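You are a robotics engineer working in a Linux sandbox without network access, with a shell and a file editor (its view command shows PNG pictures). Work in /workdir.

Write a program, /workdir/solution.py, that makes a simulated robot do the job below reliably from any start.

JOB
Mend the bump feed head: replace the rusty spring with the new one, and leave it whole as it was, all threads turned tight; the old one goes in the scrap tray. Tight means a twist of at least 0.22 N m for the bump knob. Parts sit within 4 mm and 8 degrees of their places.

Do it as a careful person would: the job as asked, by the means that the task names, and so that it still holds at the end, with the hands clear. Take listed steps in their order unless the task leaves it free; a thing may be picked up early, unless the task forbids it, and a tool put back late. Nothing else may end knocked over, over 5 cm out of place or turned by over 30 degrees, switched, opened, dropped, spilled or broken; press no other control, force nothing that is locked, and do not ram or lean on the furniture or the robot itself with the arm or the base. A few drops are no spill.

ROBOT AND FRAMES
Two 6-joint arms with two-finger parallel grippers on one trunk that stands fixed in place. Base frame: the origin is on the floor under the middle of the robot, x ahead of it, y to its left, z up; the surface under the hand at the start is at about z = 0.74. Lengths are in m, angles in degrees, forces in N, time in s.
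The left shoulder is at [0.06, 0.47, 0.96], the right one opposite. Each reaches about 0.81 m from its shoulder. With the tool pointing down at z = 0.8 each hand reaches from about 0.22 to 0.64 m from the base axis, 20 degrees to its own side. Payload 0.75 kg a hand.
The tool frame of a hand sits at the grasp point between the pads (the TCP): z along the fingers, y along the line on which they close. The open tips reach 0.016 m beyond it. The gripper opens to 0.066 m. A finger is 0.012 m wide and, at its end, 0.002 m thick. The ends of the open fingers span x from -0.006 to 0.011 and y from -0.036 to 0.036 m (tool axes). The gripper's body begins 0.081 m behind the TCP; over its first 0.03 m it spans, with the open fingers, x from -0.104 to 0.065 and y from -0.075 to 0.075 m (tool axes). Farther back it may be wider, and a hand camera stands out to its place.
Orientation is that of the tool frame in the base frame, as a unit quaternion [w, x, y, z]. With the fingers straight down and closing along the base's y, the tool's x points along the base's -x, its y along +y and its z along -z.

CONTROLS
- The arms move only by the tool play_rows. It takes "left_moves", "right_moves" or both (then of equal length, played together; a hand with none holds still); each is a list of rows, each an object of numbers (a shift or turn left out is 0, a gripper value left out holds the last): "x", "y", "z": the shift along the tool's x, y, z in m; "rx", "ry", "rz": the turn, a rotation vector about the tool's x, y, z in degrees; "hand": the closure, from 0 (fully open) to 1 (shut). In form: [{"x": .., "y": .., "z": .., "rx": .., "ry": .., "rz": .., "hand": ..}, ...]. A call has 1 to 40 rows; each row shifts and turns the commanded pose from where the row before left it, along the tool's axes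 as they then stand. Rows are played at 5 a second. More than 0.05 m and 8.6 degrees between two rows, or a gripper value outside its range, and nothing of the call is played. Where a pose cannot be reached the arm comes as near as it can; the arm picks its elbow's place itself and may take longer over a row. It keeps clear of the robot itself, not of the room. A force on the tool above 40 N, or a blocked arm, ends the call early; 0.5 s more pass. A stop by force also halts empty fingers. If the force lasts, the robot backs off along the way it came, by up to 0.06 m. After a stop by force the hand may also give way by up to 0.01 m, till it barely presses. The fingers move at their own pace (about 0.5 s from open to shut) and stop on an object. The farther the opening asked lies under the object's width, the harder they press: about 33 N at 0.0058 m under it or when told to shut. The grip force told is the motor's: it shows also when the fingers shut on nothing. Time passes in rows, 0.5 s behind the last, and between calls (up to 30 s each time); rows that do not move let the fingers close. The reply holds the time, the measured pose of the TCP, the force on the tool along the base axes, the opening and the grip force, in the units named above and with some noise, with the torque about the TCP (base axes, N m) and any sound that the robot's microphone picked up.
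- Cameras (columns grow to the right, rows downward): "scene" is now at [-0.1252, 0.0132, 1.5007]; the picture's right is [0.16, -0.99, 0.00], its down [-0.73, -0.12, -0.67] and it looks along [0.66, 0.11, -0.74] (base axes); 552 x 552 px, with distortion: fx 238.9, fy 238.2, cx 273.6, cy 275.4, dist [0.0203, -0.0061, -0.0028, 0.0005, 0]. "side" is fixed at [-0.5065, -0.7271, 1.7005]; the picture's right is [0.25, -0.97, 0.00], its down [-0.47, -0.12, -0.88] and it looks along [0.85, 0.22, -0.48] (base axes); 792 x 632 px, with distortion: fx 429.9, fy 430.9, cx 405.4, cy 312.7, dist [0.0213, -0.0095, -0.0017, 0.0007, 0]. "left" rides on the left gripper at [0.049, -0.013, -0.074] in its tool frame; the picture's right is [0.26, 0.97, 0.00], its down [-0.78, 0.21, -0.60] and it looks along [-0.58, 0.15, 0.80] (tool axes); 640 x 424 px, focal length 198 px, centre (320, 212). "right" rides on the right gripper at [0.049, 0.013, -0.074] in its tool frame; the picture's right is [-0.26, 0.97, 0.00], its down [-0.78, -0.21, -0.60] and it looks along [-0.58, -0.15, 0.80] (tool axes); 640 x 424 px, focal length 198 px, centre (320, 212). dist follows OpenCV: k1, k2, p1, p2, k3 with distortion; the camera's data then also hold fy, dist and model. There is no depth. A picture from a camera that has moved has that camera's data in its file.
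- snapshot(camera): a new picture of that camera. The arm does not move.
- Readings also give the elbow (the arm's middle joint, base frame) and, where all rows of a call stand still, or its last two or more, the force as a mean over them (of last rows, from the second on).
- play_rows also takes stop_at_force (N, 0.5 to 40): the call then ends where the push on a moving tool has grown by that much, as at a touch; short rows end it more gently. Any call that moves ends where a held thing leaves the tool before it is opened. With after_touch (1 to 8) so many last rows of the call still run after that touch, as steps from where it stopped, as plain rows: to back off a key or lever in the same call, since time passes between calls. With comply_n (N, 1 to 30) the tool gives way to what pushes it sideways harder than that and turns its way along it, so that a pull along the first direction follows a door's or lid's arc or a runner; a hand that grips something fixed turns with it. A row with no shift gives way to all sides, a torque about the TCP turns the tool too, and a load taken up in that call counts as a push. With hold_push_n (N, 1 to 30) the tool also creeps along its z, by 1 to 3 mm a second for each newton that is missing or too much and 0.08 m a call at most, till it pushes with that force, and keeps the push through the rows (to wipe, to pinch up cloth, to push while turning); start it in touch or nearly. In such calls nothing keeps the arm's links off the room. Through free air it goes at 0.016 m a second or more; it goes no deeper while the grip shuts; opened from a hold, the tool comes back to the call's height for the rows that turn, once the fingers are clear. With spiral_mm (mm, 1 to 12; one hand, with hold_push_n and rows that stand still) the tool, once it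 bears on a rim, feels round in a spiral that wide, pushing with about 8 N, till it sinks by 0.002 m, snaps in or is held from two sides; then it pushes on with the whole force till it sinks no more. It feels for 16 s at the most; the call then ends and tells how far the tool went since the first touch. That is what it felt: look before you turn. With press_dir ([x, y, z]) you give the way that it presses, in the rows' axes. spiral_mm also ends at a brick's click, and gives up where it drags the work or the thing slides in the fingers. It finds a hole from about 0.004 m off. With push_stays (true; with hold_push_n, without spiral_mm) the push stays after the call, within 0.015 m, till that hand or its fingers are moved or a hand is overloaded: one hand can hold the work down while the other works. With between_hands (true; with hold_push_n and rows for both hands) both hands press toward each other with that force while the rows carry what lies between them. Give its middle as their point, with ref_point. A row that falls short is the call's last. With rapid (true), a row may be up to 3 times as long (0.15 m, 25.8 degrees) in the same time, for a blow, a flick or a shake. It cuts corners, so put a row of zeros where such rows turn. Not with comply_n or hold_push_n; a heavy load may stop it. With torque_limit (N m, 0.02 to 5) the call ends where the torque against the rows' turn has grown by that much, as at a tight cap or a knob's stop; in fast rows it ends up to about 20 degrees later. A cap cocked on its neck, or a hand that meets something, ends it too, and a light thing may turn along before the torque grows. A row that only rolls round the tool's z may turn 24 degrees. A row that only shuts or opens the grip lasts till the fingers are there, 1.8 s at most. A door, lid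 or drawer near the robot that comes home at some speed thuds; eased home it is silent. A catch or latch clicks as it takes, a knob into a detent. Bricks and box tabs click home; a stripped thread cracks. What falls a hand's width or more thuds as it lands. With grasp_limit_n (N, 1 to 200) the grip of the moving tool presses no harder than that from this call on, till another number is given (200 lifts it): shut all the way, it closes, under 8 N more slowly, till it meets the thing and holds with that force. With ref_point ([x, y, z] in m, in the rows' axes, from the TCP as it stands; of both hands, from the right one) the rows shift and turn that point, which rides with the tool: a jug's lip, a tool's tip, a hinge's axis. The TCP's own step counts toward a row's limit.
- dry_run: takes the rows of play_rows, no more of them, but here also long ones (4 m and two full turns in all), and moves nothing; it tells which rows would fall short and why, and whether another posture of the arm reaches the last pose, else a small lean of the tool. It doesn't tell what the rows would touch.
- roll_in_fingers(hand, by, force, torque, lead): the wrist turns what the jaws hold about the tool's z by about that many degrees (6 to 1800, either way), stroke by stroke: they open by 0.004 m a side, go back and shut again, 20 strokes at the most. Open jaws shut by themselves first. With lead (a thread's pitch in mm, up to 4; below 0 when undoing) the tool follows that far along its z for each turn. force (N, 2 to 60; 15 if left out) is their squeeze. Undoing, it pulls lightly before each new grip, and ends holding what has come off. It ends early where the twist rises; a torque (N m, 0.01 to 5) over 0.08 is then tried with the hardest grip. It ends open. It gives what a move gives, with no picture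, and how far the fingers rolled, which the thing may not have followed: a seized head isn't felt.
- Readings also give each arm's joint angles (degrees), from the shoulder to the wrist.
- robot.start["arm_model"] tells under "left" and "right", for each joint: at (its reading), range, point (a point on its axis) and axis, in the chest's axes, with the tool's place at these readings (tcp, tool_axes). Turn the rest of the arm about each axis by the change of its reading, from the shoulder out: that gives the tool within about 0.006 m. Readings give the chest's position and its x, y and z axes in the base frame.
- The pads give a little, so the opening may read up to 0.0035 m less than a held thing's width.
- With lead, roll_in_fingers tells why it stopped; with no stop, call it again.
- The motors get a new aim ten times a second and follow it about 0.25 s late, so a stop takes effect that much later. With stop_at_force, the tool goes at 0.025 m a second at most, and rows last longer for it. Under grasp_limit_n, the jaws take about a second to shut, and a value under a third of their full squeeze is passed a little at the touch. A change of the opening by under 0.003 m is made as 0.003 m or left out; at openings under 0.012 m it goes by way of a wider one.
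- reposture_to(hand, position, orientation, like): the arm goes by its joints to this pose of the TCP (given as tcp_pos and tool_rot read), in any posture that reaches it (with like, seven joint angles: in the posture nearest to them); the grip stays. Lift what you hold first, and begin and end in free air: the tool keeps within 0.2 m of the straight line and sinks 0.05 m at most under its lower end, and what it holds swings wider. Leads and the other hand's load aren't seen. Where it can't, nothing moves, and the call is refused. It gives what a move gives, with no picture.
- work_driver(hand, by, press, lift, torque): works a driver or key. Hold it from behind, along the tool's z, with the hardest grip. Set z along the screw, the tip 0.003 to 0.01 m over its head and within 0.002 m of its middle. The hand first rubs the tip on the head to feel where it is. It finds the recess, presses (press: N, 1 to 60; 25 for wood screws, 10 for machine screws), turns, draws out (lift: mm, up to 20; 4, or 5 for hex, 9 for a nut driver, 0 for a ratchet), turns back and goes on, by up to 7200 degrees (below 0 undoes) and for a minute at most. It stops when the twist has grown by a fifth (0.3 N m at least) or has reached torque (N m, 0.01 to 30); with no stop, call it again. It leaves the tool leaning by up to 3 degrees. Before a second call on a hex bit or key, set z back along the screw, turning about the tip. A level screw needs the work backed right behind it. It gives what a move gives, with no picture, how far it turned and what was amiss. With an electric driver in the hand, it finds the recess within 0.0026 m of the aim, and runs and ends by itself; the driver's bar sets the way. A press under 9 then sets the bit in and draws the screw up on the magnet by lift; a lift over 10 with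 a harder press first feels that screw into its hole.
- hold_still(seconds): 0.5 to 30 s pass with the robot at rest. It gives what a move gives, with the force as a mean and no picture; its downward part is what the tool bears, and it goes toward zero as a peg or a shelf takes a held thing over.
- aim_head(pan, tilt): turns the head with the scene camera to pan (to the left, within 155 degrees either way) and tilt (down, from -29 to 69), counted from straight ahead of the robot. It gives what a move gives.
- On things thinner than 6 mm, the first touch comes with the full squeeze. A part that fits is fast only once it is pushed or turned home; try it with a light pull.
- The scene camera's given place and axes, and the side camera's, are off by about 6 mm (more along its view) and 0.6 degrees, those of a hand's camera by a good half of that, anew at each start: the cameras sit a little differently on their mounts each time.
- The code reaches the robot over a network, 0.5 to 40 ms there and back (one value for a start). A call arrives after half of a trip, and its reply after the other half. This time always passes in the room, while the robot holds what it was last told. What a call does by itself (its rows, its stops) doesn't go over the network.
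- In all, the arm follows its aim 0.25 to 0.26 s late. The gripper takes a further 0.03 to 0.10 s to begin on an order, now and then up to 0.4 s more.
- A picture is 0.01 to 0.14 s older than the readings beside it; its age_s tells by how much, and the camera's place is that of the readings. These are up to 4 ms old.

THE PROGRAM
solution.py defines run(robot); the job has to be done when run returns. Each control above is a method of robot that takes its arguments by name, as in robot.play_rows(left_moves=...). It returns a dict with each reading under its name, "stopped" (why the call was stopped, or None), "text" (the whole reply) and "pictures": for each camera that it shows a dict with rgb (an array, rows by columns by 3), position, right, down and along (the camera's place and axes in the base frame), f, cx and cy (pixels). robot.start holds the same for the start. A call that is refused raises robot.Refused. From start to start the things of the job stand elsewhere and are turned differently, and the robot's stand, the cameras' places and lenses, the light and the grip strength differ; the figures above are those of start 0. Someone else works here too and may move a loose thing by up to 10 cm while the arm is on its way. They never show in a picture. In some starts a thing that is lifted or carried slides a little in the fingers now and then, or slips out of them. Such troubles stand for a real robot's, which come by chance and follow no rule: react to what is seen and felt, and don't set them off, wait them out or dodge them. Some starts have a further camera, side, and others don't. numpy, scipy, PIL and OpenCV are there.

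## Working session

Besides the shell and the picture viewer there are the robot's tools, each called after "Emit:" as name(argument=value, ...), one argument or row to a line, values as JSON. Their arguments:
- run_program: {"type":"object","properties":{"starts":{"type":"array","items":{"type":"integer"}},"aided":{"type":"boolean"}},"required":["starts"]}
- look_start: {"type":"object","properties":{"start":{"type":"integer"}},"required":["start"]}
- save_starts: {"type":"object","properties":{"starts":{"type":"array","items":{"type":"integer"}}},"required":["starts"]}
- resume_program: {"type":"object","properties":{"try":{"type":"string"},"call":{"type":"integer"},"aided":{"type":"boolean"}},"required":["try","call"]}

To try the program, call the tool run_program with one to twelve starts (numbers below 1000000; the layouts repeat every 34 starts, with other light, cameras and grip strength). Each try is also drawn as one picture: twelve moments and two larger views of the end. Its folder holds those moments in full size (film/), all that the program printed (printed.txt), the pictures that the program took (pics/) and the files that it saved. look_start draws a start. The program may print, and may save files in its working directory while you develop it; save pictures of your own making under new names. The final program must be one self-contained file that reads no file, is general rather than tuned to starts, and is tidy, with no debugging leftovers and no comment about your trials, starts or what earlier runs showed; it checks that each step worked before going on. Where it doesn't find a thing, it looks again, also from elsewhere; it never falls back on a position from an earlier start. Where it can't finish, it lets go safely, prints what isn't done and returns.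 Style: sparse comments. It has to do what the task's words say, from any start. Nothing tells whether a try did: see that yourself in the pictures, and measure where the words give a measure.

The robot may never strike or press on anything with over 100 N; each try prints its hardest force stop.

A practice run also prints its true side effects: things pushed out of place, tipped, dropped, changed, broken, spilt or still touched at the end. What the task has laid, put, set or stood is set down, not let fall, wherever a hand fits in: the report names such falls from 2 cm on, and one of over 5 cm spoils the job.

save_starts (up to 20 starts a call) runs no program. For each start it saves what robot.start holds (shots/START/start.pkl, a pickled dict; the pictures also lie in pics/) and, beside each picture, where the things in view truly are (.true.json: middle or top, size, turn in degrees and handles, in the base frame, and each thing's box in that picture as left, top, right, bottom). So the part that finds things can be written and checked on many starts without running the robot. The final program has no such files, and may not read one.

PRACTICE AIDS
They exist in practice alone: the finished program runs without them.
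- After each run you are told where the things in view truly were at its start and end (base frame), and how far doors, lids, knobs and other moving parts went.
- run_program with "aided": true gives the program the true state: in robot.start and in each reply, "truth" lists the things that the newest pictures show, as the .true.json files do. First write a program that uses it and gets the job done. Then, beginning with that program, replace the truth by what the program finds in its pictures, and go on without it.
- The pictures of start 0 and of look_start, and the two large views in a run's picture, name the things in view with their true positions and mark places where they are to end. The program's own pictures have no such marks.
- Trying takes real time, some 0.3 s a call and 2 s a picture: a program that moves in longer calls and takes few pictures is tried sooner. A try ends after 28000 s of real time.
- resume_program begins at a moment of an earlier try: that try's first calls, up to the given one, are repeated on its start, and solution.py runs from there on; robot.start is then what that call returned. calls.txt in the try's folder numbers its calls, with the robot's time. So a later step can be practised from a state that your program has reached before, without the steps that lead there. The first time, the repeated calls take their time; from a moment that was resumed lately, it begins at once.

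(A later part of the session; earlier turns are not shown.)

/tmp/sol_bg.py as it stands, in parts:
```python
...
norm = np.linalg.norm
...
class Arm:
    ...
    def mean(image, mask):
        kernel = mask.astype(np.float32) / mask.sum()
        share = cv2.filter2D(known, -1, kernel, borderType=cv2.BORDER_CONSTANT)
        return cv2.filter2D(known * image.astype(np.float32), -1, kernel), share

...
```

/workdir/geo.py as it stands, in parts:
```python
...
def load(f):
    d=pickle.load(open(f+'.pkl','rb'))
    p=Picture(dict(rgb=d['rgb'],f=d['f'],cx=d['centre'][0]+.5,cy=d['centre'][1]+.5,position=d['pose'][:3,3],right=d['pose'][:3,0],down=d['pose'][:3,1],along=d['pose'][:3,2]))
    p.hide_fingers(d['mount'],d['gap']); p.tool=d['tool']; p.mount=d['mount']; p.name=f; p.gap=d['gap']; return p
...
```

```bash
cd /workdir && cat > an30.py <<'EOF'
import pickle,numpy as np
np.set_printoptions(precision=2,suppress=True,linewidth=200)
import cv2
D=np.pi/180
rows=[]
for n in (0,3,9):
    data=pickle.load(open(f'runs/018_start{n}/joints.pkl','rb'))
    for side in ('left','right'):
        d=[x for x in data if x['side']==side]
        e=np.array([x['aim']-x['q'] for x in d])/D
        tau=np.array([x['J'].T@np.r_[x['F'],x['T']] for x in d])
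        Jz=np.array([x['J'][2] for x in d]); mv=np.array([x['q']-x['q0'] for x in d])/D
        el=np.array([np.hypot(x['elbow'][0]-.06,abs(x['elbow'][1])-.47) for x in d])
        print(n,side)
        for j in range(6):
            out=[]
            for X in (np.c_[np.ones(len(d))],np.c_[np.ones(len(d)),tau[:,j]],np.c_[np.ones(len(d)),tau[:,j],Jz[:,j]]):
                w=np.linalg.lstsq(X,e[:,j],rcond=None)[0]; out.append((w,round(float((e[:,j]-X@w).std()),3)))
            k=abs(mv[:,j])>.5; X=np.c_[np.ones(k.sum()),np.sign(mv[k,j]),Jz[k,j]]; w=np.linalg.lstsq(X,e[k,j],rcond=None)[0]
            print('  ',j,*out,'| sign',k.sum(),w,round(float((e[k,j]-X@w).std()),3),'tau sd',tau[:,j].std().round(2))
EOF
python3 an30.py
```

```text
0 left
   0 (array([0.15]), 0.32) (array([ 0.09, -0.76]), 0.212) (array([ 0.09, -0.76,  0.  ]), 0.212) | sign 32 [0.07 0.34 0.  ] 0.11 tau sd 0.32
   1 (array([-0.41]), 0.659) (array([-0.45,  0.14]), 0.649) (array([0.66, 0.18, 2.66]), 0.609) | sign 41 [1.32 0.65 3.91] 0.251 tau sd 0.84
   2 (array([0.19]), 0.532) (array([ 0.18, -0.17]), 0.325) (array([-2.15, -0.18, -8.14]), 0.311) | sign 46 [-2.18  0.49 -8.17] 0.287 tau sd 2.45
   3 (array([-0.11]), 0.285) (array([-0.12, -0.1 ]), 0.285) (array([  -0.11,   -0.04, -150.25]), 0.264) | sign 8 [  -0.16    0.38 -330.26] 0.128 tau sd 0.17
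   4 (array([-0.17]), 0.254) (array([-0.17,  0.04]), 0.247) (array([ -0.15,   0.05, -97.88]), 0.223) | sign 50 [  -0.18    0.11 -114.66] 0.217 tau sd 1.67
   5 (array([0.09]), 0.33) (array([ 0.06, -3.16]), 0.219) (array([     0.06,     -3.09, -61923.45]), 0.217) | sign 33 [      0.09       0.31 -108587.12] 0.21 tau sd 0.08
0 right
   0 (array([0.14]), 0.258) (array([ 0.13, -0.32]), 0.237) (array([ 0.13, -0.32,  0.  ]), 0.237) | sign 36 [0.12 0.23 0.  ] 0.114 tau sd 0.32
   1 (array([-0.27]), 0.663) (array([-0.31,  0.1 ]), 0.657) (array([0.9 , 0.13, 2.72]), 0.633) | sign 48 [0.9  0.65 2.56] 0.257 tau sd 0.94
   2 (array([-0.15]), 0.518) (array([-0.1 , -0.16]), 0.313) (array([-2.29, -0.17, -7.58]), 0.305) | sign 46 [-0.74  0.49 -2.  ] 0.251 tau sd 2.53
   3 (array([-0.26]), 0.417) (array([-0.27, -0.6 ]), 0.407) (array([  -0.28,   -0.21, -238.56]), 0.356) | sign 9 [  -0.05    0.27 -263.23] 0.286 tau sd 0.15
   4 (array([0.08]), 0.243) (array([0.08, 0.01]), 0.241) (array([  0.1 ,   0.02, -53.12]), 0.235) | sign 47 [  0.09   0.14 -57.82] 0.204 tau sd 1.85
   5 (array([0.2]), 0.354) (array([ 0.17, -3.51]), 0.237) (array([      0.19,      -3.53, -256104.57]), 0.228) | sign 35 [      0.22       0.32 -104275.02] 0.21 tau sd 0.07
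3 left
   0 (array([0.06]), 0.347) (array([ 0.02, -0.72]), 0.286) (array([ 0.02, -0.72,  0.  ]), 0.286) | sign 37 [0.   0.35 0.  ] 0.169 tau sd 0.28
   1 (array([-0.2]), 0.693) (array([-0.26,  0.31]), 0.655) (array([1.  , 0.34, 3.03]), 0.602) | sign 46 [1.35 0.63 3.42] 0.265 tau sd 0.73
   2 (array([-0.07]), 0.54) (array([-0.13, -0.17]), 0.353) (array([-0.28, -0.17, -0.52]), 0.353) | sign 51 [-0.95  0.43 -2.87] 0.403 tau sd 2.41
   3 (array([-0.12]), 0.348) (array([-0.14, -0.6 ]), 0.337) (array([  -0.13,   -0.35, -144.46]), 0.317) | sign 6 [  -0.31    0.56 -299.75] 0.174 tau sd 0.14
   4 (array([0.08]), 0.306) (array([0.08, 0.02]), 0.304) (array([   0.1 ,    0.04, -108.7 ]), 0.287) | sign 54 [   0.07    0.12 -118.36] 0.275 tau sd 1.7
   5 (array([0.11]), 0.315) (array([ 0.1 , -3.12]), 0.24) (array([      0.09,      -3.12, -323311.17]), 0.225) | sign 36 [      0.08       0.3  -355754.73] 0.207 tau sd 0.07
3 right
   0 (array([0.07]), 0.242) (array([ 0.05, -0.48]), 0.216) (array([ 0.05, -0.48,  0.  ]), 0.216) | sign 40 [0.06 0.19 0.  ] 0.103 tau sd 0.23
   1 (array([-0.29]), 0.621) (array([-0.35,  0.11]), 0.611) (array([1.06, 0.17, 3.2 ]), 0.577) | sign 46 [1.01 0.59 2.93] 0.268 tau sd 1.0
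   2 (array([0.]), 0.54) (array([ 0.06, -0.13]), 0.425) (array([ -7.69,  -0.14, -26.89]), 0.349) | sign 46 [ -7.24   0.37 -25.18] 0.333 tau sd 2.53
   3 (array([0.06]), 0.35) (array([0.06, 0.12]), 0.35) (array([   0.05,    0.29, -253.5 ]), 0.311) | sign 3 [   -5.44     5.5  -7731.07] 0.0 tau sd 0.14
   4 (array([-0.16]), 0.327) (array([-0.15, -0.02]), 0.324) (array([ -0.15,  -0.02, -16.2 ]), 0.324) | sign 49 [ -0.15   0.05 -41.69] 0.314 tau sd 1.82
   5 (array([0.1]), 0.32) (array([ 0.06, -3.12]), 0.23) (array([      0.07,      -3.08, -113405.8 ]), 0.226) | sign 33 [      0.07       0.25 -107750.97] 0.281 tau sd 0.07
9 left
   0 (array([0.02]), 0.305) (array([ 0.01, -0.63]), 0.223) (array([ 0.01, -0.63,  0.  ]), 0.223) | sign 36 [-0.06  0.33  0.  ] 0.093 tau sd 0.33
   1 (array([-0.42]), 0.68) (array([-0.43,  0.03]), 0.68) (array([0.82, 0.08, 3.  ]), 0.631) | sign 45 [1.22 0.66 3.7 ] 0.256 tau sd 0.68
   2 (array([0.1]), 0.515) (array([ 0.07, -0.16]), 0.378) (array([ -3.37,  -0.16, -12.04]), 0.35) | sign 50 [ -2.9    0.39 -10.39] 0.35 tau sd 2.18
   3 (array([-0.12]), 0.306) (array([-0.13, -0.31]), 0.301) (array([  -0.12,   -0.29, -177.1 ]), 0.276) | sign 4 [   0.08    0.3  -136.21] 0.028 tau sd 0.18
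   4 (array([-0.09]), 0.315) (array([-0.08,  0.03]), 0.311) (array([ -0.07,   0.04, -49.01]), 0.308) | sign 49 [ -0.12   0.11 -87.66] 0.275 tau sd 1.55
   5 (array([0.02]), 0.314) (array([ 0.01, -2.6 ]), 0.219) (array([      0.01,      -2.49, -101138.52]), 0.216) | sign 37 [      0.05       0.27 -111913.3 ] 0.217 tau sd 0.09
9 right
   0 (array([0.12]), 0.241) (array([ 0.11, -0.47]), 0.206) (array([ 0.11, -0.47,  0.  ]), 0.206) | sign 39 [0.09 0.22 0.  ] 0.11 tau sd 0.26
   1 (array([-0.25]), 0.662) (array([-0.33,  0.24]), 0.623) (array([1.01, 0.27, 3.01]), 0.592) | sign 47 [0.58 0.57 1.74] 0.239 tau sd 0.94
   2 (array([0.11]), 0.575) (array([ 0.14, -0.16]), 0.401) (array([ -5.11,  -0.16, -18.22]), 0.366) | sign 43 [ -4.81   0.49 -17.06] 0.408 tau sd 2.62
   3 (array([-0.27]), 0.381) (array([-0.28, -0.41]), 0.377) (array([  -0.27,   -0.22, -232.24]), 0.336) | sign 6 [  -0.04    0.27 -202.73] 0.13 tau sd 0.13
   4 (array([-0.15]), 0.305) (array([-0.15,  0.01]), 0.305) (array([ -0.13,   0.01, -60.01]), 0.3) | sign 43 [ -0.17   0.12 -76.8 ] 0.313 tau sd 1.92
   5 (array([0.21]), 0.372) (array([ 0.22, -3.42]), 0.236) (array([      0.23,      -3.42, -116775.16]), 0.236) | sign 41 [     0.21      0.34 -24029.54] 0.225 tau sd 0.08
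```

```bash
cd /workdir && cat > an31.py <<'EOF'
import pickle,numpy as np
np.set_printoptions(precision=2,suppress=True,linewidth=200)
D=np.pi/180
for n in (0,3,9):
    data=pickle.load(open(f'runs/018_start{n}/joints.pkl','rb'))
    for side in ('left','right'):
        d=[x for x in data if x['side']==side]
        def cyl(x,v):
            r=x['p'][:2,3]-[.06,.47*(1 if side=='left' else -1)]; r/=np.linalg.norm(r); return np.array([v[:2]@r,v[1]*r[0]-v[0]*r[1],v[2]])
        err=np.array([cyl(x,x['J'][:3]@(x['q']-x['goal'])) for x in d])*1e3; kind=np.array([x['kind'] for x in d])
        print(n,side,*[(k,err[kind==k].mean(0),err[kind==k].std(0)) for k in ('big','small')], 'relax moves',np.array([cyl(x,x['J'][:3]@(x['q']-x['q0'])) for x in d])[kind=='relax'].std(0)*1e3)
        e=np.array([x['aim']-x['q'] for x in d])/D
        Jz=np.array([x['J'][2] for x in d])
        for L in (0,.1,.2,.3):
            tau=np.array([(x['J'][:3]+np.cross(x['J'][3:].T,-L*x['p'][:3,2]).T).T@np.array(x['F']) for x in d]); out=[]
            for j in range(3):
                X=np.c_[np.ones(len(d)),tau[:,j],Jz[:,j]]; w=np.linalg.lstsq(X,e[:,j],rcond=None)[0]; out.append((w,round(float((e[:,j]-X@w).std()),3)))
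            print('   ',L,*out)
        # cartesian: aim-q versus F
        E=np.array([cyl(x,x['J'][:3]@(x['aim']-x['q'])) for x in d])*1e3; F=np.array([cyl(x,np.array(x['F'])) for x in d]); r=-Jz[:,1]
        X=np.c_[np.ones(len(d)),F[:,0],F[:,2],F[:,2]*(r-.45),r-.45]; w=np.linalg.lstsq(X,E[:,2],rcond=None)[0]; print('    Ez',w,(E[:,2]-X@w).std().round(2),E[:,2].std().round(2),'F sd',F.std(0))
EOF
python3 an31.py
```

```text
0 left ('big', array([-0.15, -0.39,  0.11]), array([0.83, 0.85, 1.76])) ('small', array([-0.04,  0.11, -0.45]), array([0.87, 0.74, 1.31])) relax moves [0.93 0.63 0.12]
    0 (array([ 0.09, -0.72,  0.  ]), 0.203) (array([0.66, 0.19, 2.67]), 0.605) (array([-2.21, -0.17, -8.35]), 0.31)
    0.1 (array([ 0.09, -0.72,  0.  ]), 0.203) (array([ 0.69, -0.6 ,  2.15]), 0.447) (array([-2.31, -0.27, -8.77]), 0.291)
    0.2 (array([ 0.09, -0.72,  0.  ]), 0.203) (array([ 0.89, -0.44,  2.67]), 0.203) (array([-2.46, -0.51, -9.43]), 0.278)
    0.3 (array([ 0.09, -0.72,  0.  ]), 0.203) (array([ 0.92, -0.28,  2.86]), 0.198) (array([-1.25, -0.22, -5.17]), 0.516)
    Ez [ 1.77  0.41 -1.12  1.41 15.81] 1.79 3.9 F sd [8.59 0.86 2.23]
0 right ('big', array([-0.16,  0.12, -0.19]), array([1.01, 1.27, 2.06])) ('small', array([ 0.03, -0.05, -0.32]), array([0.81, 0.95, 1.22])) relax moves [0.77 0.68 0.44]
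    0 (array([ 0.13, -0.33,  0.  ]), 0.23) (array([0.91, 0.13, 2.74]), 0.633) (array([-2.34, -0.16, -7.75]), 0.306)
    0.1 (array([ 0.13, -0.33,  0.  ]), 0.231) (array([ 0.93, -0.61,  2.19]), 0.428) (array([-2.31, -0.26, -7.69]), 0.288)
    0.2 (array([ 0.13, -0.33,  0.  ]), 0.231) (array([ 1.38, -0.43,  3.38]), 0.186) (array([-2.04, -0.5 , -6.86]), 0.299)
    0.3 (array([ 0.13, -0.33,  0.  ]), 0.231) (array([ 1.46, -0.27,  3.7 ]), 0.213) (array([-1.47, -0.01, -4.6 ]), 0.516)
    Ez [ 1.85  0.44 -1.54  1.04 22.41] 2.15 4.4 F sd [9.4  0.76 2.07]
3 left ('big', array([-0.71, -0.53, -0.11]), array([0.96, 1.12, 1.79])) ('small', array([ 0.03,  0.04, -0.3 ]), array([0.88, 1.  , 1.4 ])) relax moves [0.56 0.51 1.3 ]
    0 (array([ 0.02, -0.69,  0.  ]), 0.283) (array([0.99, 0.34, 2.99]), 0.596) (array([-0.31, -0.17, -0.64]), 0.352)
    0.1 (array([ 0.02, -0.69,  0.  ]), 0.283) (array([ 1.08, -0.74,  2.31]), 0.449) (array([-0.4 , -0.25, -1.02]), 0.35)
    0.2 (array([ 0.02, -0.69,  0.  ]), 0.283) (array([ 1.09, -0.46,  2.42]), 0.243) (array([-0.71, -0.46, -2.3 ]), 0.377)
    0.3 (array([ 0.02, -0.69,  0.  ]), 0.283) (array([ 1.09, -0.28,  2.52]), 0.244) (array([-0.78,  0.06, -2.44]), 0.538)
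    Ez [ 1.18  0.42 -0.99  1.52 13.58] 1.67 3.82 F sd [8.67 0.75 1.98]
3 right ('big', array([ 0.05,  0.4 , -0.36]), array([1.15, 2.15, 2.35])) ('small', array([-0.02, -0.01, -0.17]), array([0.85, 0.96, 1.36])) relax moves [0.42 0.42 1.4 ]
    0 (array([ 0.05, -0.49,  0.  ]), 0.207) (array([1.05, 0.16, 3.17]), 0.578) (array([ -7.7 ,  -0.14, -26.93]), 0.347)
    0.1 (array([ 0.05, -0.49,  0.  ]), 0.207) (array([ 0.8 , -0.53,  1.88]), 0.458) (array([ -7.7 ,  -0.22, -26.97]), 0.326)
    0.2 (array([ 0.05, -0.49,  0.  ]), 0.207) (array([ 1.36, -0.43,  3.32]), 0.219) (array([ -7.5 ,  -0.45, -26.43]), 0.299)
    0.3 (array([ 0.05, -0.49,  0.  ]), 0.206) (array([ 1.48, -0.26,  3.8 ]), 0.238) (array([ -6.72,  -0.15, -23.42]), 0.485)
    Ez [ 1.18  0.44 -1.45  3.26 17.03] 1.66 3.91 F sd [9.31 0.6  2.22]
9 left ('big', array([-0.41, -0.12, -0.43]), array([0.85, 0.77, 1.85])) ('small', array([ 0.01, -0.04, -0.23]), array([0.74, 0.85, 1.31])) relax moves [0.5  0.24 0.24]
    0 (array([ 0.  , -0.61,  0.  ]), 0.212) (array([0.83, 0.11, 3.03]), 0.629) (array([ -3.44,  -0.16, -12.28]), 0.35)
    0.1 (array([ 0.  , -0.61,  0.  ]), 0.212) (array([ 1.01, -0.68,  2.89]), 0.37) (array([ -3.4 ,  -0.25, -12.19]), 0.343)
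    0.2 (array([ 0.01, -0.61,  0.  ]), 0.212) (array([ 1.18, -0.44,  3.36]), 0.184) (array([ -3.25,  -0.46, -11.77]), 0.357)
    0.3 (array([ 0.01, -0.61,  0.  ]), 0.213) (array([ 1.2 , -0.29,  3.5 ]), 0.192) (array([ -3.13,  -0.01, -11.3 ]), 0.497)
    Ez [ 2.28  0.43 -1.13  1.2  15.51] 1.8 4.08 F sd [8.   0.91 1.92]
9 right ('big', array([-0.27,  0.2 , -0.25]), array([0.85, 1.38, 1.82])) ('small', array([-0.01, -0.01, -0.23]), array([0.85, 0.88, 1.17])) relax moves [0.6  0.34 1.1 ]
    0 (array([ 0.12, -0.5 ,  0.  ]), 0.193) (array([1.01, 0.27, 3.02]), 0.59) (array([ -5.15,  -0.16, -18.36]), 0.364)
    0.1 (array([ 0.12, -0.49,  0.  ]), 0.194) (array([ 0.98, -0.61,  2.29]), 0.482) (array([ -5.19,  -0.25, -18.55]), 0.353)
    0.2 (array([ 0.12, -0.49,  0.  ]), 0.194) (array([ 1.36, -0.44,  3.29]), 0.203) (array([ -5.1 ,  -0.48, -18.33]), 0.373)
    0.3 (array([ 0.12, -0.49,  0.  ]), 0.194) (array([ 1.4 , -0.27,  3.52]), 0.208) (array([ -4.16,   0.04, -14.79]), 0.558)
    Ez [ 0.68  0.42 -1.27  3.32 15.52] 1.68 3.87 F sd [9.79 0.67 2.1 ]
```

```bash
cd /workdir && python3 - <<'EOF'
import pickle,numpy as np
np.set_printoptions(precision=1,suppress=True,linewidth=200)
A=[]
for n in (0,3,9):
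    for x in pickle.load(open(f'runs/018_start{n}/joints.pkl','rb')): A.append((-x['J'][2,1],x['F'][2],(x['J'][2]**2).sum()))
A=np.array(A)
for a in np.arange(.2,.62,.05):
    k=(A[:,0]>a)&(A[:,0]<=a+.05)
    if k.any(): print(round(a,2),k.sum(),np.percentile(A[k,1],[0,5,50,95,100]),round(A[k,2].mean(),3))
EOF
grep -hE "lower.move|release|=====|thread_on|settle" runs/017_start20/log.txt | sed -n 12,200p | cut -c1-150; grep -hE "lower.move|release" runs/017_start33/log.txt | cut -c1-170
```

```text
0.25 36 [-5.1 -4.2  0.2  2.4  2.9] 0.154
0.3 54 [-4.8 -4.5 -0.9  3.5  4.6] 0.187
0.35 67 [-5.4 -3.7 -0.7  1.3  3.6] 0.224
0.4 128 [-5.1 -3.  -0.7  2.5  3.5] 0.264
0.45 98 [-4.6 -4.2 -0.8  2.3  3.2] 0.309
0.5 103 [-5.5 -5.1 -1.3  3.2  4.3] 0.36
0.55 18 [-3.9 -3.4 -1.1  2.4  2.9] 0.405
  77   131    r release.set_gap 1 p [-140.5    3.3   27.4] e [-0.  -2.2 -2.6] F [-2 -2  4] Tz -0.06 gap 66.0   
  78   133    r release.move 6 p [-140.5    2.1   71.9] e [ 0.1 -1.2 -0.6] F [-1 -2 -5] Tz -0.06 gap 66.0   
  78   133 ===== 3 taking the spool out
  84   139    r settle.move 2 p [ 0.7  2.2 86.6] e [0.1 1.5 0.4] F [14 13 -2] Tz 0.06 gap 57.0   
  92   150    r lower.move 3 p [-137.6 -180.6   51.2] e [-5.4 -2.1 -2.5] F [-5 -2  4] Tz -0.09 gap 36.7 foot 4.5  
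  93   151    r lower.move 2 p [-136.1 -179.8   50.2] e [-4.  -1.4  1.5] F [-7 -5 12] Tz -0.07 gap 36.7 foot 3.5  
  94   152    r lower.move 2 p [-134.9 -178.9   49.4] e [-2.7 -0.5  5.6] F [-9 -6 23] Tz -0.09 gap 36.9 foot 2.6  
  95   153    r release.nudge 1 p [-134.8 -178.9   49.4] e [-2.5 -0.3  1. ] F [-5 -3 13] Tz -0.09 gap 36.7 foot 2.6  
  96   154    r release.set_gap 1 p [-135.7 -180.    45.7] e [-3.5 -1.5 -2.7] F [-2 -1  3] Tz 0.0 gap 56.9   
  97   156    r release.move 6 p [-135.4 -179.5   92.6] e [0.4 0.5 1.9] F [-1 -1 -5] Tz 0.08 gap 56.9   
  97   156 ===== 4 taking the ring out
 103   163    r settle.move 1 p [-1.4 -0.4 75.8] e [-1.4 -0.7 -3.4] F [-12 -11   0] Tz 0.06 gap 47.9   
 104   164    r settle.move 2 p [ 0.3 -1.3 78.3] e [ 0.3 -1.6 -0.9] F [-1  0 -6] Tz 0.01 gap 47.9   
 105   164    r settle.move 1 p [ 0.5  1.6 81.2] e [0.5 1.3 2. ] F [ 8  9 -3] Tz 0.06 gap 47.9   
 113   174    r release.nudge 1 p [-196.7  -98.2   36.1] e [-1.7 -1.4  0.8] F [0 3 1] Tz -0.06 gap 28.1 foot 15.6  
 114   175    r release.set_gap 1 p [-197.3  -99.    36. ] e [-2.3 -2.2  0.8] F [-1  1  1] Tz 0.0 gap 48.0   
 115   177    r release.move 6 p [-195.4  -98.8   83.5] e [1.9 0.3 2.5] F [-1 -1 -6] Tz 0.0 gap 48.0   
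 115   177 ===== 5 taking the old spring out
 121   184    r settle.move 1 p [ 1.2  0.8 61. ] e [-0.  -0.2  0.8] F [-12 -12   2] Tz 0.09 gap 42.0   
 131   196    r lower.move 2 p [  11.9 -129.    32.3] e [-4.9  1.2 -3.7] F [-6 -3  2] Tz -0.12 gap 22.6 foot 7.4  
 132   197    r lower.move 2 p [  13.3 -128.3   32.1] e [-3.6  1.9  1.1] F [-5 -4  7] Tz -0.07 gap 22.6 foot 7.1  
 133   198    r lower.move 2 p [  13.8 -128.    31.8] e [-3.1  2.3  5.8] F [-10  -6  13] Tz -0.12 gap 22.6 foot 6.8  
 134   199    r release.nudge 1 p [  13.8 -127.9   31.9] e [-3.   2.4  1.1] F [-9 -4  6] Tz -0.04 gap 22.6 foot 6.9  
 135   200    r release.set_gap 1 p [  12.7 -128.5   27.9] e [-4.1  1.8 -2.9] F [-5 -2  2] Tz -0.05 gap 41.7   
 136   202    r release.move 6 p [  12.6 -129.3   72.2] e [-0.1 -0.9 -0.7] F [-1  0 -5] Tz -0.08 gap 41.7   
 136   202 ===== 6 putting the spring in
 145   218    l lower.move 3 p [-172.7  113.2   30.5] e [-0.5  5.1 -4.1] F [-2  4  2] Tz -0.05 gap 23.2 foot 2.9  
 146   219    l lower.move 2 p [-172.5  113.    26.8] e [-0.3  4.9 -2.9] F [-3  5  4] Tz -0.06 gap 23.2 foot -0.9  
 147   220    l lower.move 2 p [-172.1  112.5   26.7] e [0.1 4.4 2. ] F [-5  8 10] Tz -0.06 gap 23.2 foot -1.0  
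 148   221    l lower.move 2 p [-171.4  110.9   26.1] e [0.8 2.8 6.5] F [-5  7 15] Tz -0.1 gap 23.2 foot -1.5  
 149   221    l release.nudge 1 p [-171.4  111.    26.2] e [0.8 2.8 1. ] F [-4  7  8] Tz -0.07 gap 23.2 foot -1.5  
 150   223    l release.set_gap 1 p [-171.7  111.3   26.2] e [0.5 3.1 1.1] F [-2  3  0] Tz 0.04 gap 42.1   
 151   225    l release.move 6 p [-172.6  114.3   67.1] e [-0.9  3.  -4.1] F [ 0  0 -5] Tz -0.05 gap 42.1   
 158   237    r settle.move 1 p [-173.9  114.2   23.5] e [ 0.4 -0.7 -1.3] F [ -6 -14   3] Tz 0.08 gap 41.7   
 162   242    r thread_on.move 2 p [ -1.7   1.8 136.1] e [-1.1  1.7 -0.4] F [16 14 -1] Tz 0.03 gap 23.2 foot 109.0  
 163   243    r thread_on.move 1 p [ -1.2   1.2 132.8] e [-0.7  1.1  0.3] F [14 14 -2] Tz 0.04 gap 23.2 foot 105.7  
 164   244    r thread_on.move 2 p [ -0.7   0.4 124.7] e [-0.1  0.3 -0.4] F [2 2 3] Tz -0.03 gap 23.2 foot 97.6  
 166   245    r thread_on.move 2 p [ -0.2   1.  122.2] e [0.5 1.  0.7] F [14 14 -1] Tz -0.1 gap 23.2 foot 94.7  
 167   246    r lower.move 3 p [ -0.7   0.1 113.4] e [-0.   0.1 -1.1] F [2 2 4] Tz -0.03 gap 23.2 foot 85.9  
 168   247    r lower.move 2 p [ -0.1   0.2 108. ] e [0.6 0.2 0.6] F [2 3 3] Tz -0.03 gap 23.2 foot 80.6  
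 169   248    r lower.move 2 p [  0.1   0.3 101.3] e [0.9 0.3 0.9] F [2 3 2] Tz -0.02 gap 23.2 foot 73.9  
 170   249    r lower.move 2 p [ 0.2  0.5 94.5] e [0.9 0.5 1.1] F [3 3 3] Tz -0.02 gap 23.2 foot 67.1  
 171   250    r lower.move 2 p [ 0.2  0.7 87.7] e [0.9 0.7 1.2] F [3 2 4] Tz -0.01 gap 23.2 foot 60.2  
 172   251    r lower.move 2 p [-0.   0.8 80.1] e [0.7 0.8 0.7] F [3 4 3] Tz -0.01 gap 23.2 foot 52.7  
 173   252    r lower.move 2 p [ 0.3  0.7 73.3] e [1.1 0.7 0.8] F [3 3 3] Tz 0.0 gap 23.2 foot 45.8  
 174   252    r lower.move 2 p [-0.   0.9 67.3] e [0.7 0.9 1.8] F [3 3 4] Tz -0.03 gap 23.2 foot 39.8  
 175   253    r lower.move 2 p [-0.   0.4 58.8] e [0.7 0.4 0.4] F [2 2 4] Tz -0.03 gap 23.2 foot 31.4  
 176   254    r lower.move 2 p [ 0.2  0.6 57.6] e [0.9 0.6 6.1] F [ 2  2 10] Tz -0.04 gap 23.2 foot 30.1  
 177   255    r release.nudge 1 p [ 0.1  0.6 57.6] e [0.9 0.6 1. ] F [0 0 6] Tz 0.0 gap 23.1 foot 30.1  
 178   256    r release.set_gap 1 p [-2.1 -0.6 54.7] e [-1.3 -0.6 -1.9] F [2 2 2] Tz -0.06 gap 42.1   
 179   258    r release.move 6 p [-2.6 -1.3 99.6] e [-0.5 -0.7 -0.1] F [ 2  2 -6] Tz -0.06 gap 42.1   
 180   258 ===== 7 putting the ring in
 191   271    r thread_on.move 1 p [  0.8  -0.3 125.7] e [ 0.6 -0.1  0.1] F [-12 -13   0] Tz 0.1 gap 28.1 foot 109.5  
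 192   272    r thread_on.move 1 p [ -1.3  -0.7 117.5] e [-1.4 -0.5 -4.1] F [-11 -12   1] Tz 0.06 gap 28.1 foot 101.3  
 193   273    r settle.move 2 p [ -0.1   0.9 124.1] e [-0.2  1.   2.6] F [ 0  0 -4] Tz 0.07 gap 28.1 foot 108.0  
 194   274    r thread_on.move 3 p [  1.1   2.2 116.2] e [1.  2.4 2. ] F [2 3 3] Tz -0.04 gap 28.1 foot 100.0  
 196   275    r thread_on.move 1 p [ -1.2  -0.3 107.2] e [-1.5 -0.2 -2.8] F [-12  -9   1] Tz -0.12 gap 28.1 foot 91.2  
 197   276    r settle.move 2 p [  1.1   0.5 112.2] e [0.8 0.6 2.1] F [13 13 -1] Tz -0.08 gap 28.1 foot 96.1  
 198   277    r lower.move 3 p [  2.7   0.6 105.8] e [2.5 0.6 2.8] F [1 3 3] Tz -0.06 gap 28.1 foot 89.8  
 199   278    r lower.move 2 p [  3.    0.6 104. ] e [2.8 0.6 8. ] F [2 4 9] Tz -0.11 gap 28.1 foot 88.0  
 202   281    r thread_on.move 1 p [  1.1   0.3 126.4] e [1.3 0.7 0.6] F [14 15 -1] Tz 0.01 gap 28.1 foot 110.0  
 203   282    r thread_on.move 2 p [ -0.6  -1.1 119.5] e [-0.4 -0.7 -2.3] F [3 3 3] Tz 0.0 gap 28.1 foot 103.1  
 204   283    r thread_on.move 1 p [ -0.5  -0.9 113.1] e [-0.4 -0.5 -1.3] F [-11 -11  -2] Tz -0.05 gap 28.1 foot 96.7  
 206   284    r thread_on.move 1 p [  1.8   1.3 111. ] e [1.3 1.2 1.7] F [-14 -12   0] Tz -0.06 gap 28.1 foot 95.7  
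 207   284    r settle.move 2 p [  0.7   1.2 111.5] e [0.3 1.1 2.2] F [15 16  0] Tz -0.11 gap 28.1 foot 96.2  
 208   286    r lower.move 3 p [  0.5   0.4 105. ] e [0.1 0.3 2.7] F [1 2 3] Tz -0.03 gap 28.1 foot 89.7  
 209   286    r lower.move 2 p [ 0.6  0.2 97.8] e [0.2 0.1 2.5] F [2 1 3] Tz -0.01 gap 28.1 foot 82.5  
 210   287    r lower.move 2 p [ 0.5  0.3 90.1] e [0.  0.2 1.8] F [1 1 4] Tz -0.05 gap 28.1 foot 74.8  
 211   288    r lower.move 2 p [ 0.6  0.1 82.9] e [0.2 0.  1.5] F [2 2 3] Tz -0.06 gap 28.1 foot 67.5  
 212   289    r lower.move 2 p [ 0.6 -0.  77. ] e [ 0.1 -0.1  2.7] F [3 4 6] Tz -0.04 gap 28.1 foot 61.7  
 213   290    r lower.move 2 p [ 0.9  0.2 76.9] e [0.4 0.1 9.5] F [ 4  5 14] Tz -0.02 gap 28.1 foot 61.5  
 214   291    r release.nudge 1 p [ 0.7  0.1 76.9] e [0.3 0.1 1. ] F [6 8 6] Tz -0.01 gap 28.1 foot 61.5  
 215   292    r release.set_gap 1 p [-1.2 -1.  75. ] e [-1.6 -1.1 -0.9] F [-6 -5  2] Tz -0.07 gap 48.0   
 216   294    r release.move 6 p [ -2.4  -2.3 120.1] e [-1.2 -1.3  0.1] F [-1 -1 -4] Tz -0.09 gap 48.0   
  48   101    l release.nudge 1 p [-113.8   78.7   28.5] e [-0.5  0.9  0.7] F [ 1 -1 -2] Tz -0.02 gap 44.1 foot 15.7  
  49   102    l release.set_gap 1 p [-114.    78.9   28.5] e [-0.7  1.1  0.7] F [ 3 -2 -3] Tz -0.06 gap 64.0   
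  50   104    l release.move 6 p [-111.3   78.    73.6] e [ 2.6 -0.8  0.2] F [-1  0 -6] Tz 0.06 gap 64.0   
  67   122    l lower.move 2 p [-131.   -23.    34.2] e [-1.5  3.6 -2.4] F [-3  2  2] Tz 0.05 gap 51.8 foot 4.7  
  68   122    l lower.move 2 p [-130.7  -23.7   30.3] e [-1.2  2.9 -1.2] F [-3  3  7] Tz 0.08 gap 51.8 foot 0.8  
  69   123    l lower.move 2 p [-130.6  -23.7   30. ] e [-1.1  2.9  3.5] F [-7  8 22] Tz 0.0 gap 51.8 foot 0.5  
  70   124    l release.nudge 1 p [-130.5  -23.7   30. ] e [-1.   2.8  1. ] F [-6  7 17] Tz 0.0 gap 51.8 foot 0.6  
  71   125    l release.set_gap 1 p [-129.9  -23.3   28.6] e [-0.4  3.2 -0.4] F [-3  6 12] Tz -0.14 gap 65.8   
  72   127    l release.move 6 p [-130.6  -25.1   72.8] e [-0.7 -1.8 -0.9] F [ 0  0 -5] Tz 0.07 gap 65.8   
  85   143    l lower.move 2 p [-98.6 164.5  52.6] e [-1.1 -1.5 -0.5] F [1 1 3] Tz -0.14 gap 36.7 foot 6.5  
  86   144    l lower.move 2 p [-97.8 164.9  48.2] e [-0.3 -1.1  0.1] F [ 1 -2  3] Tz 0.02 gap 36.7 foot 2.1  
  87   145    l lower.move 2 p [-96.9 164.9  46. ] e [ 0.6 -1.1  2.9] F [-2  1 16] Tz -0.06 gap 36.7 foot -0.1  
  88   146    l lower.move 2 p [-96.6 165.1  45.3] e [0. 0. 0.] F [ 0 -1  4] Tz 0.11 gap 36.7 foot -0.9 stopped in row 2 (left hand): the force on the tool passed its lim
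```

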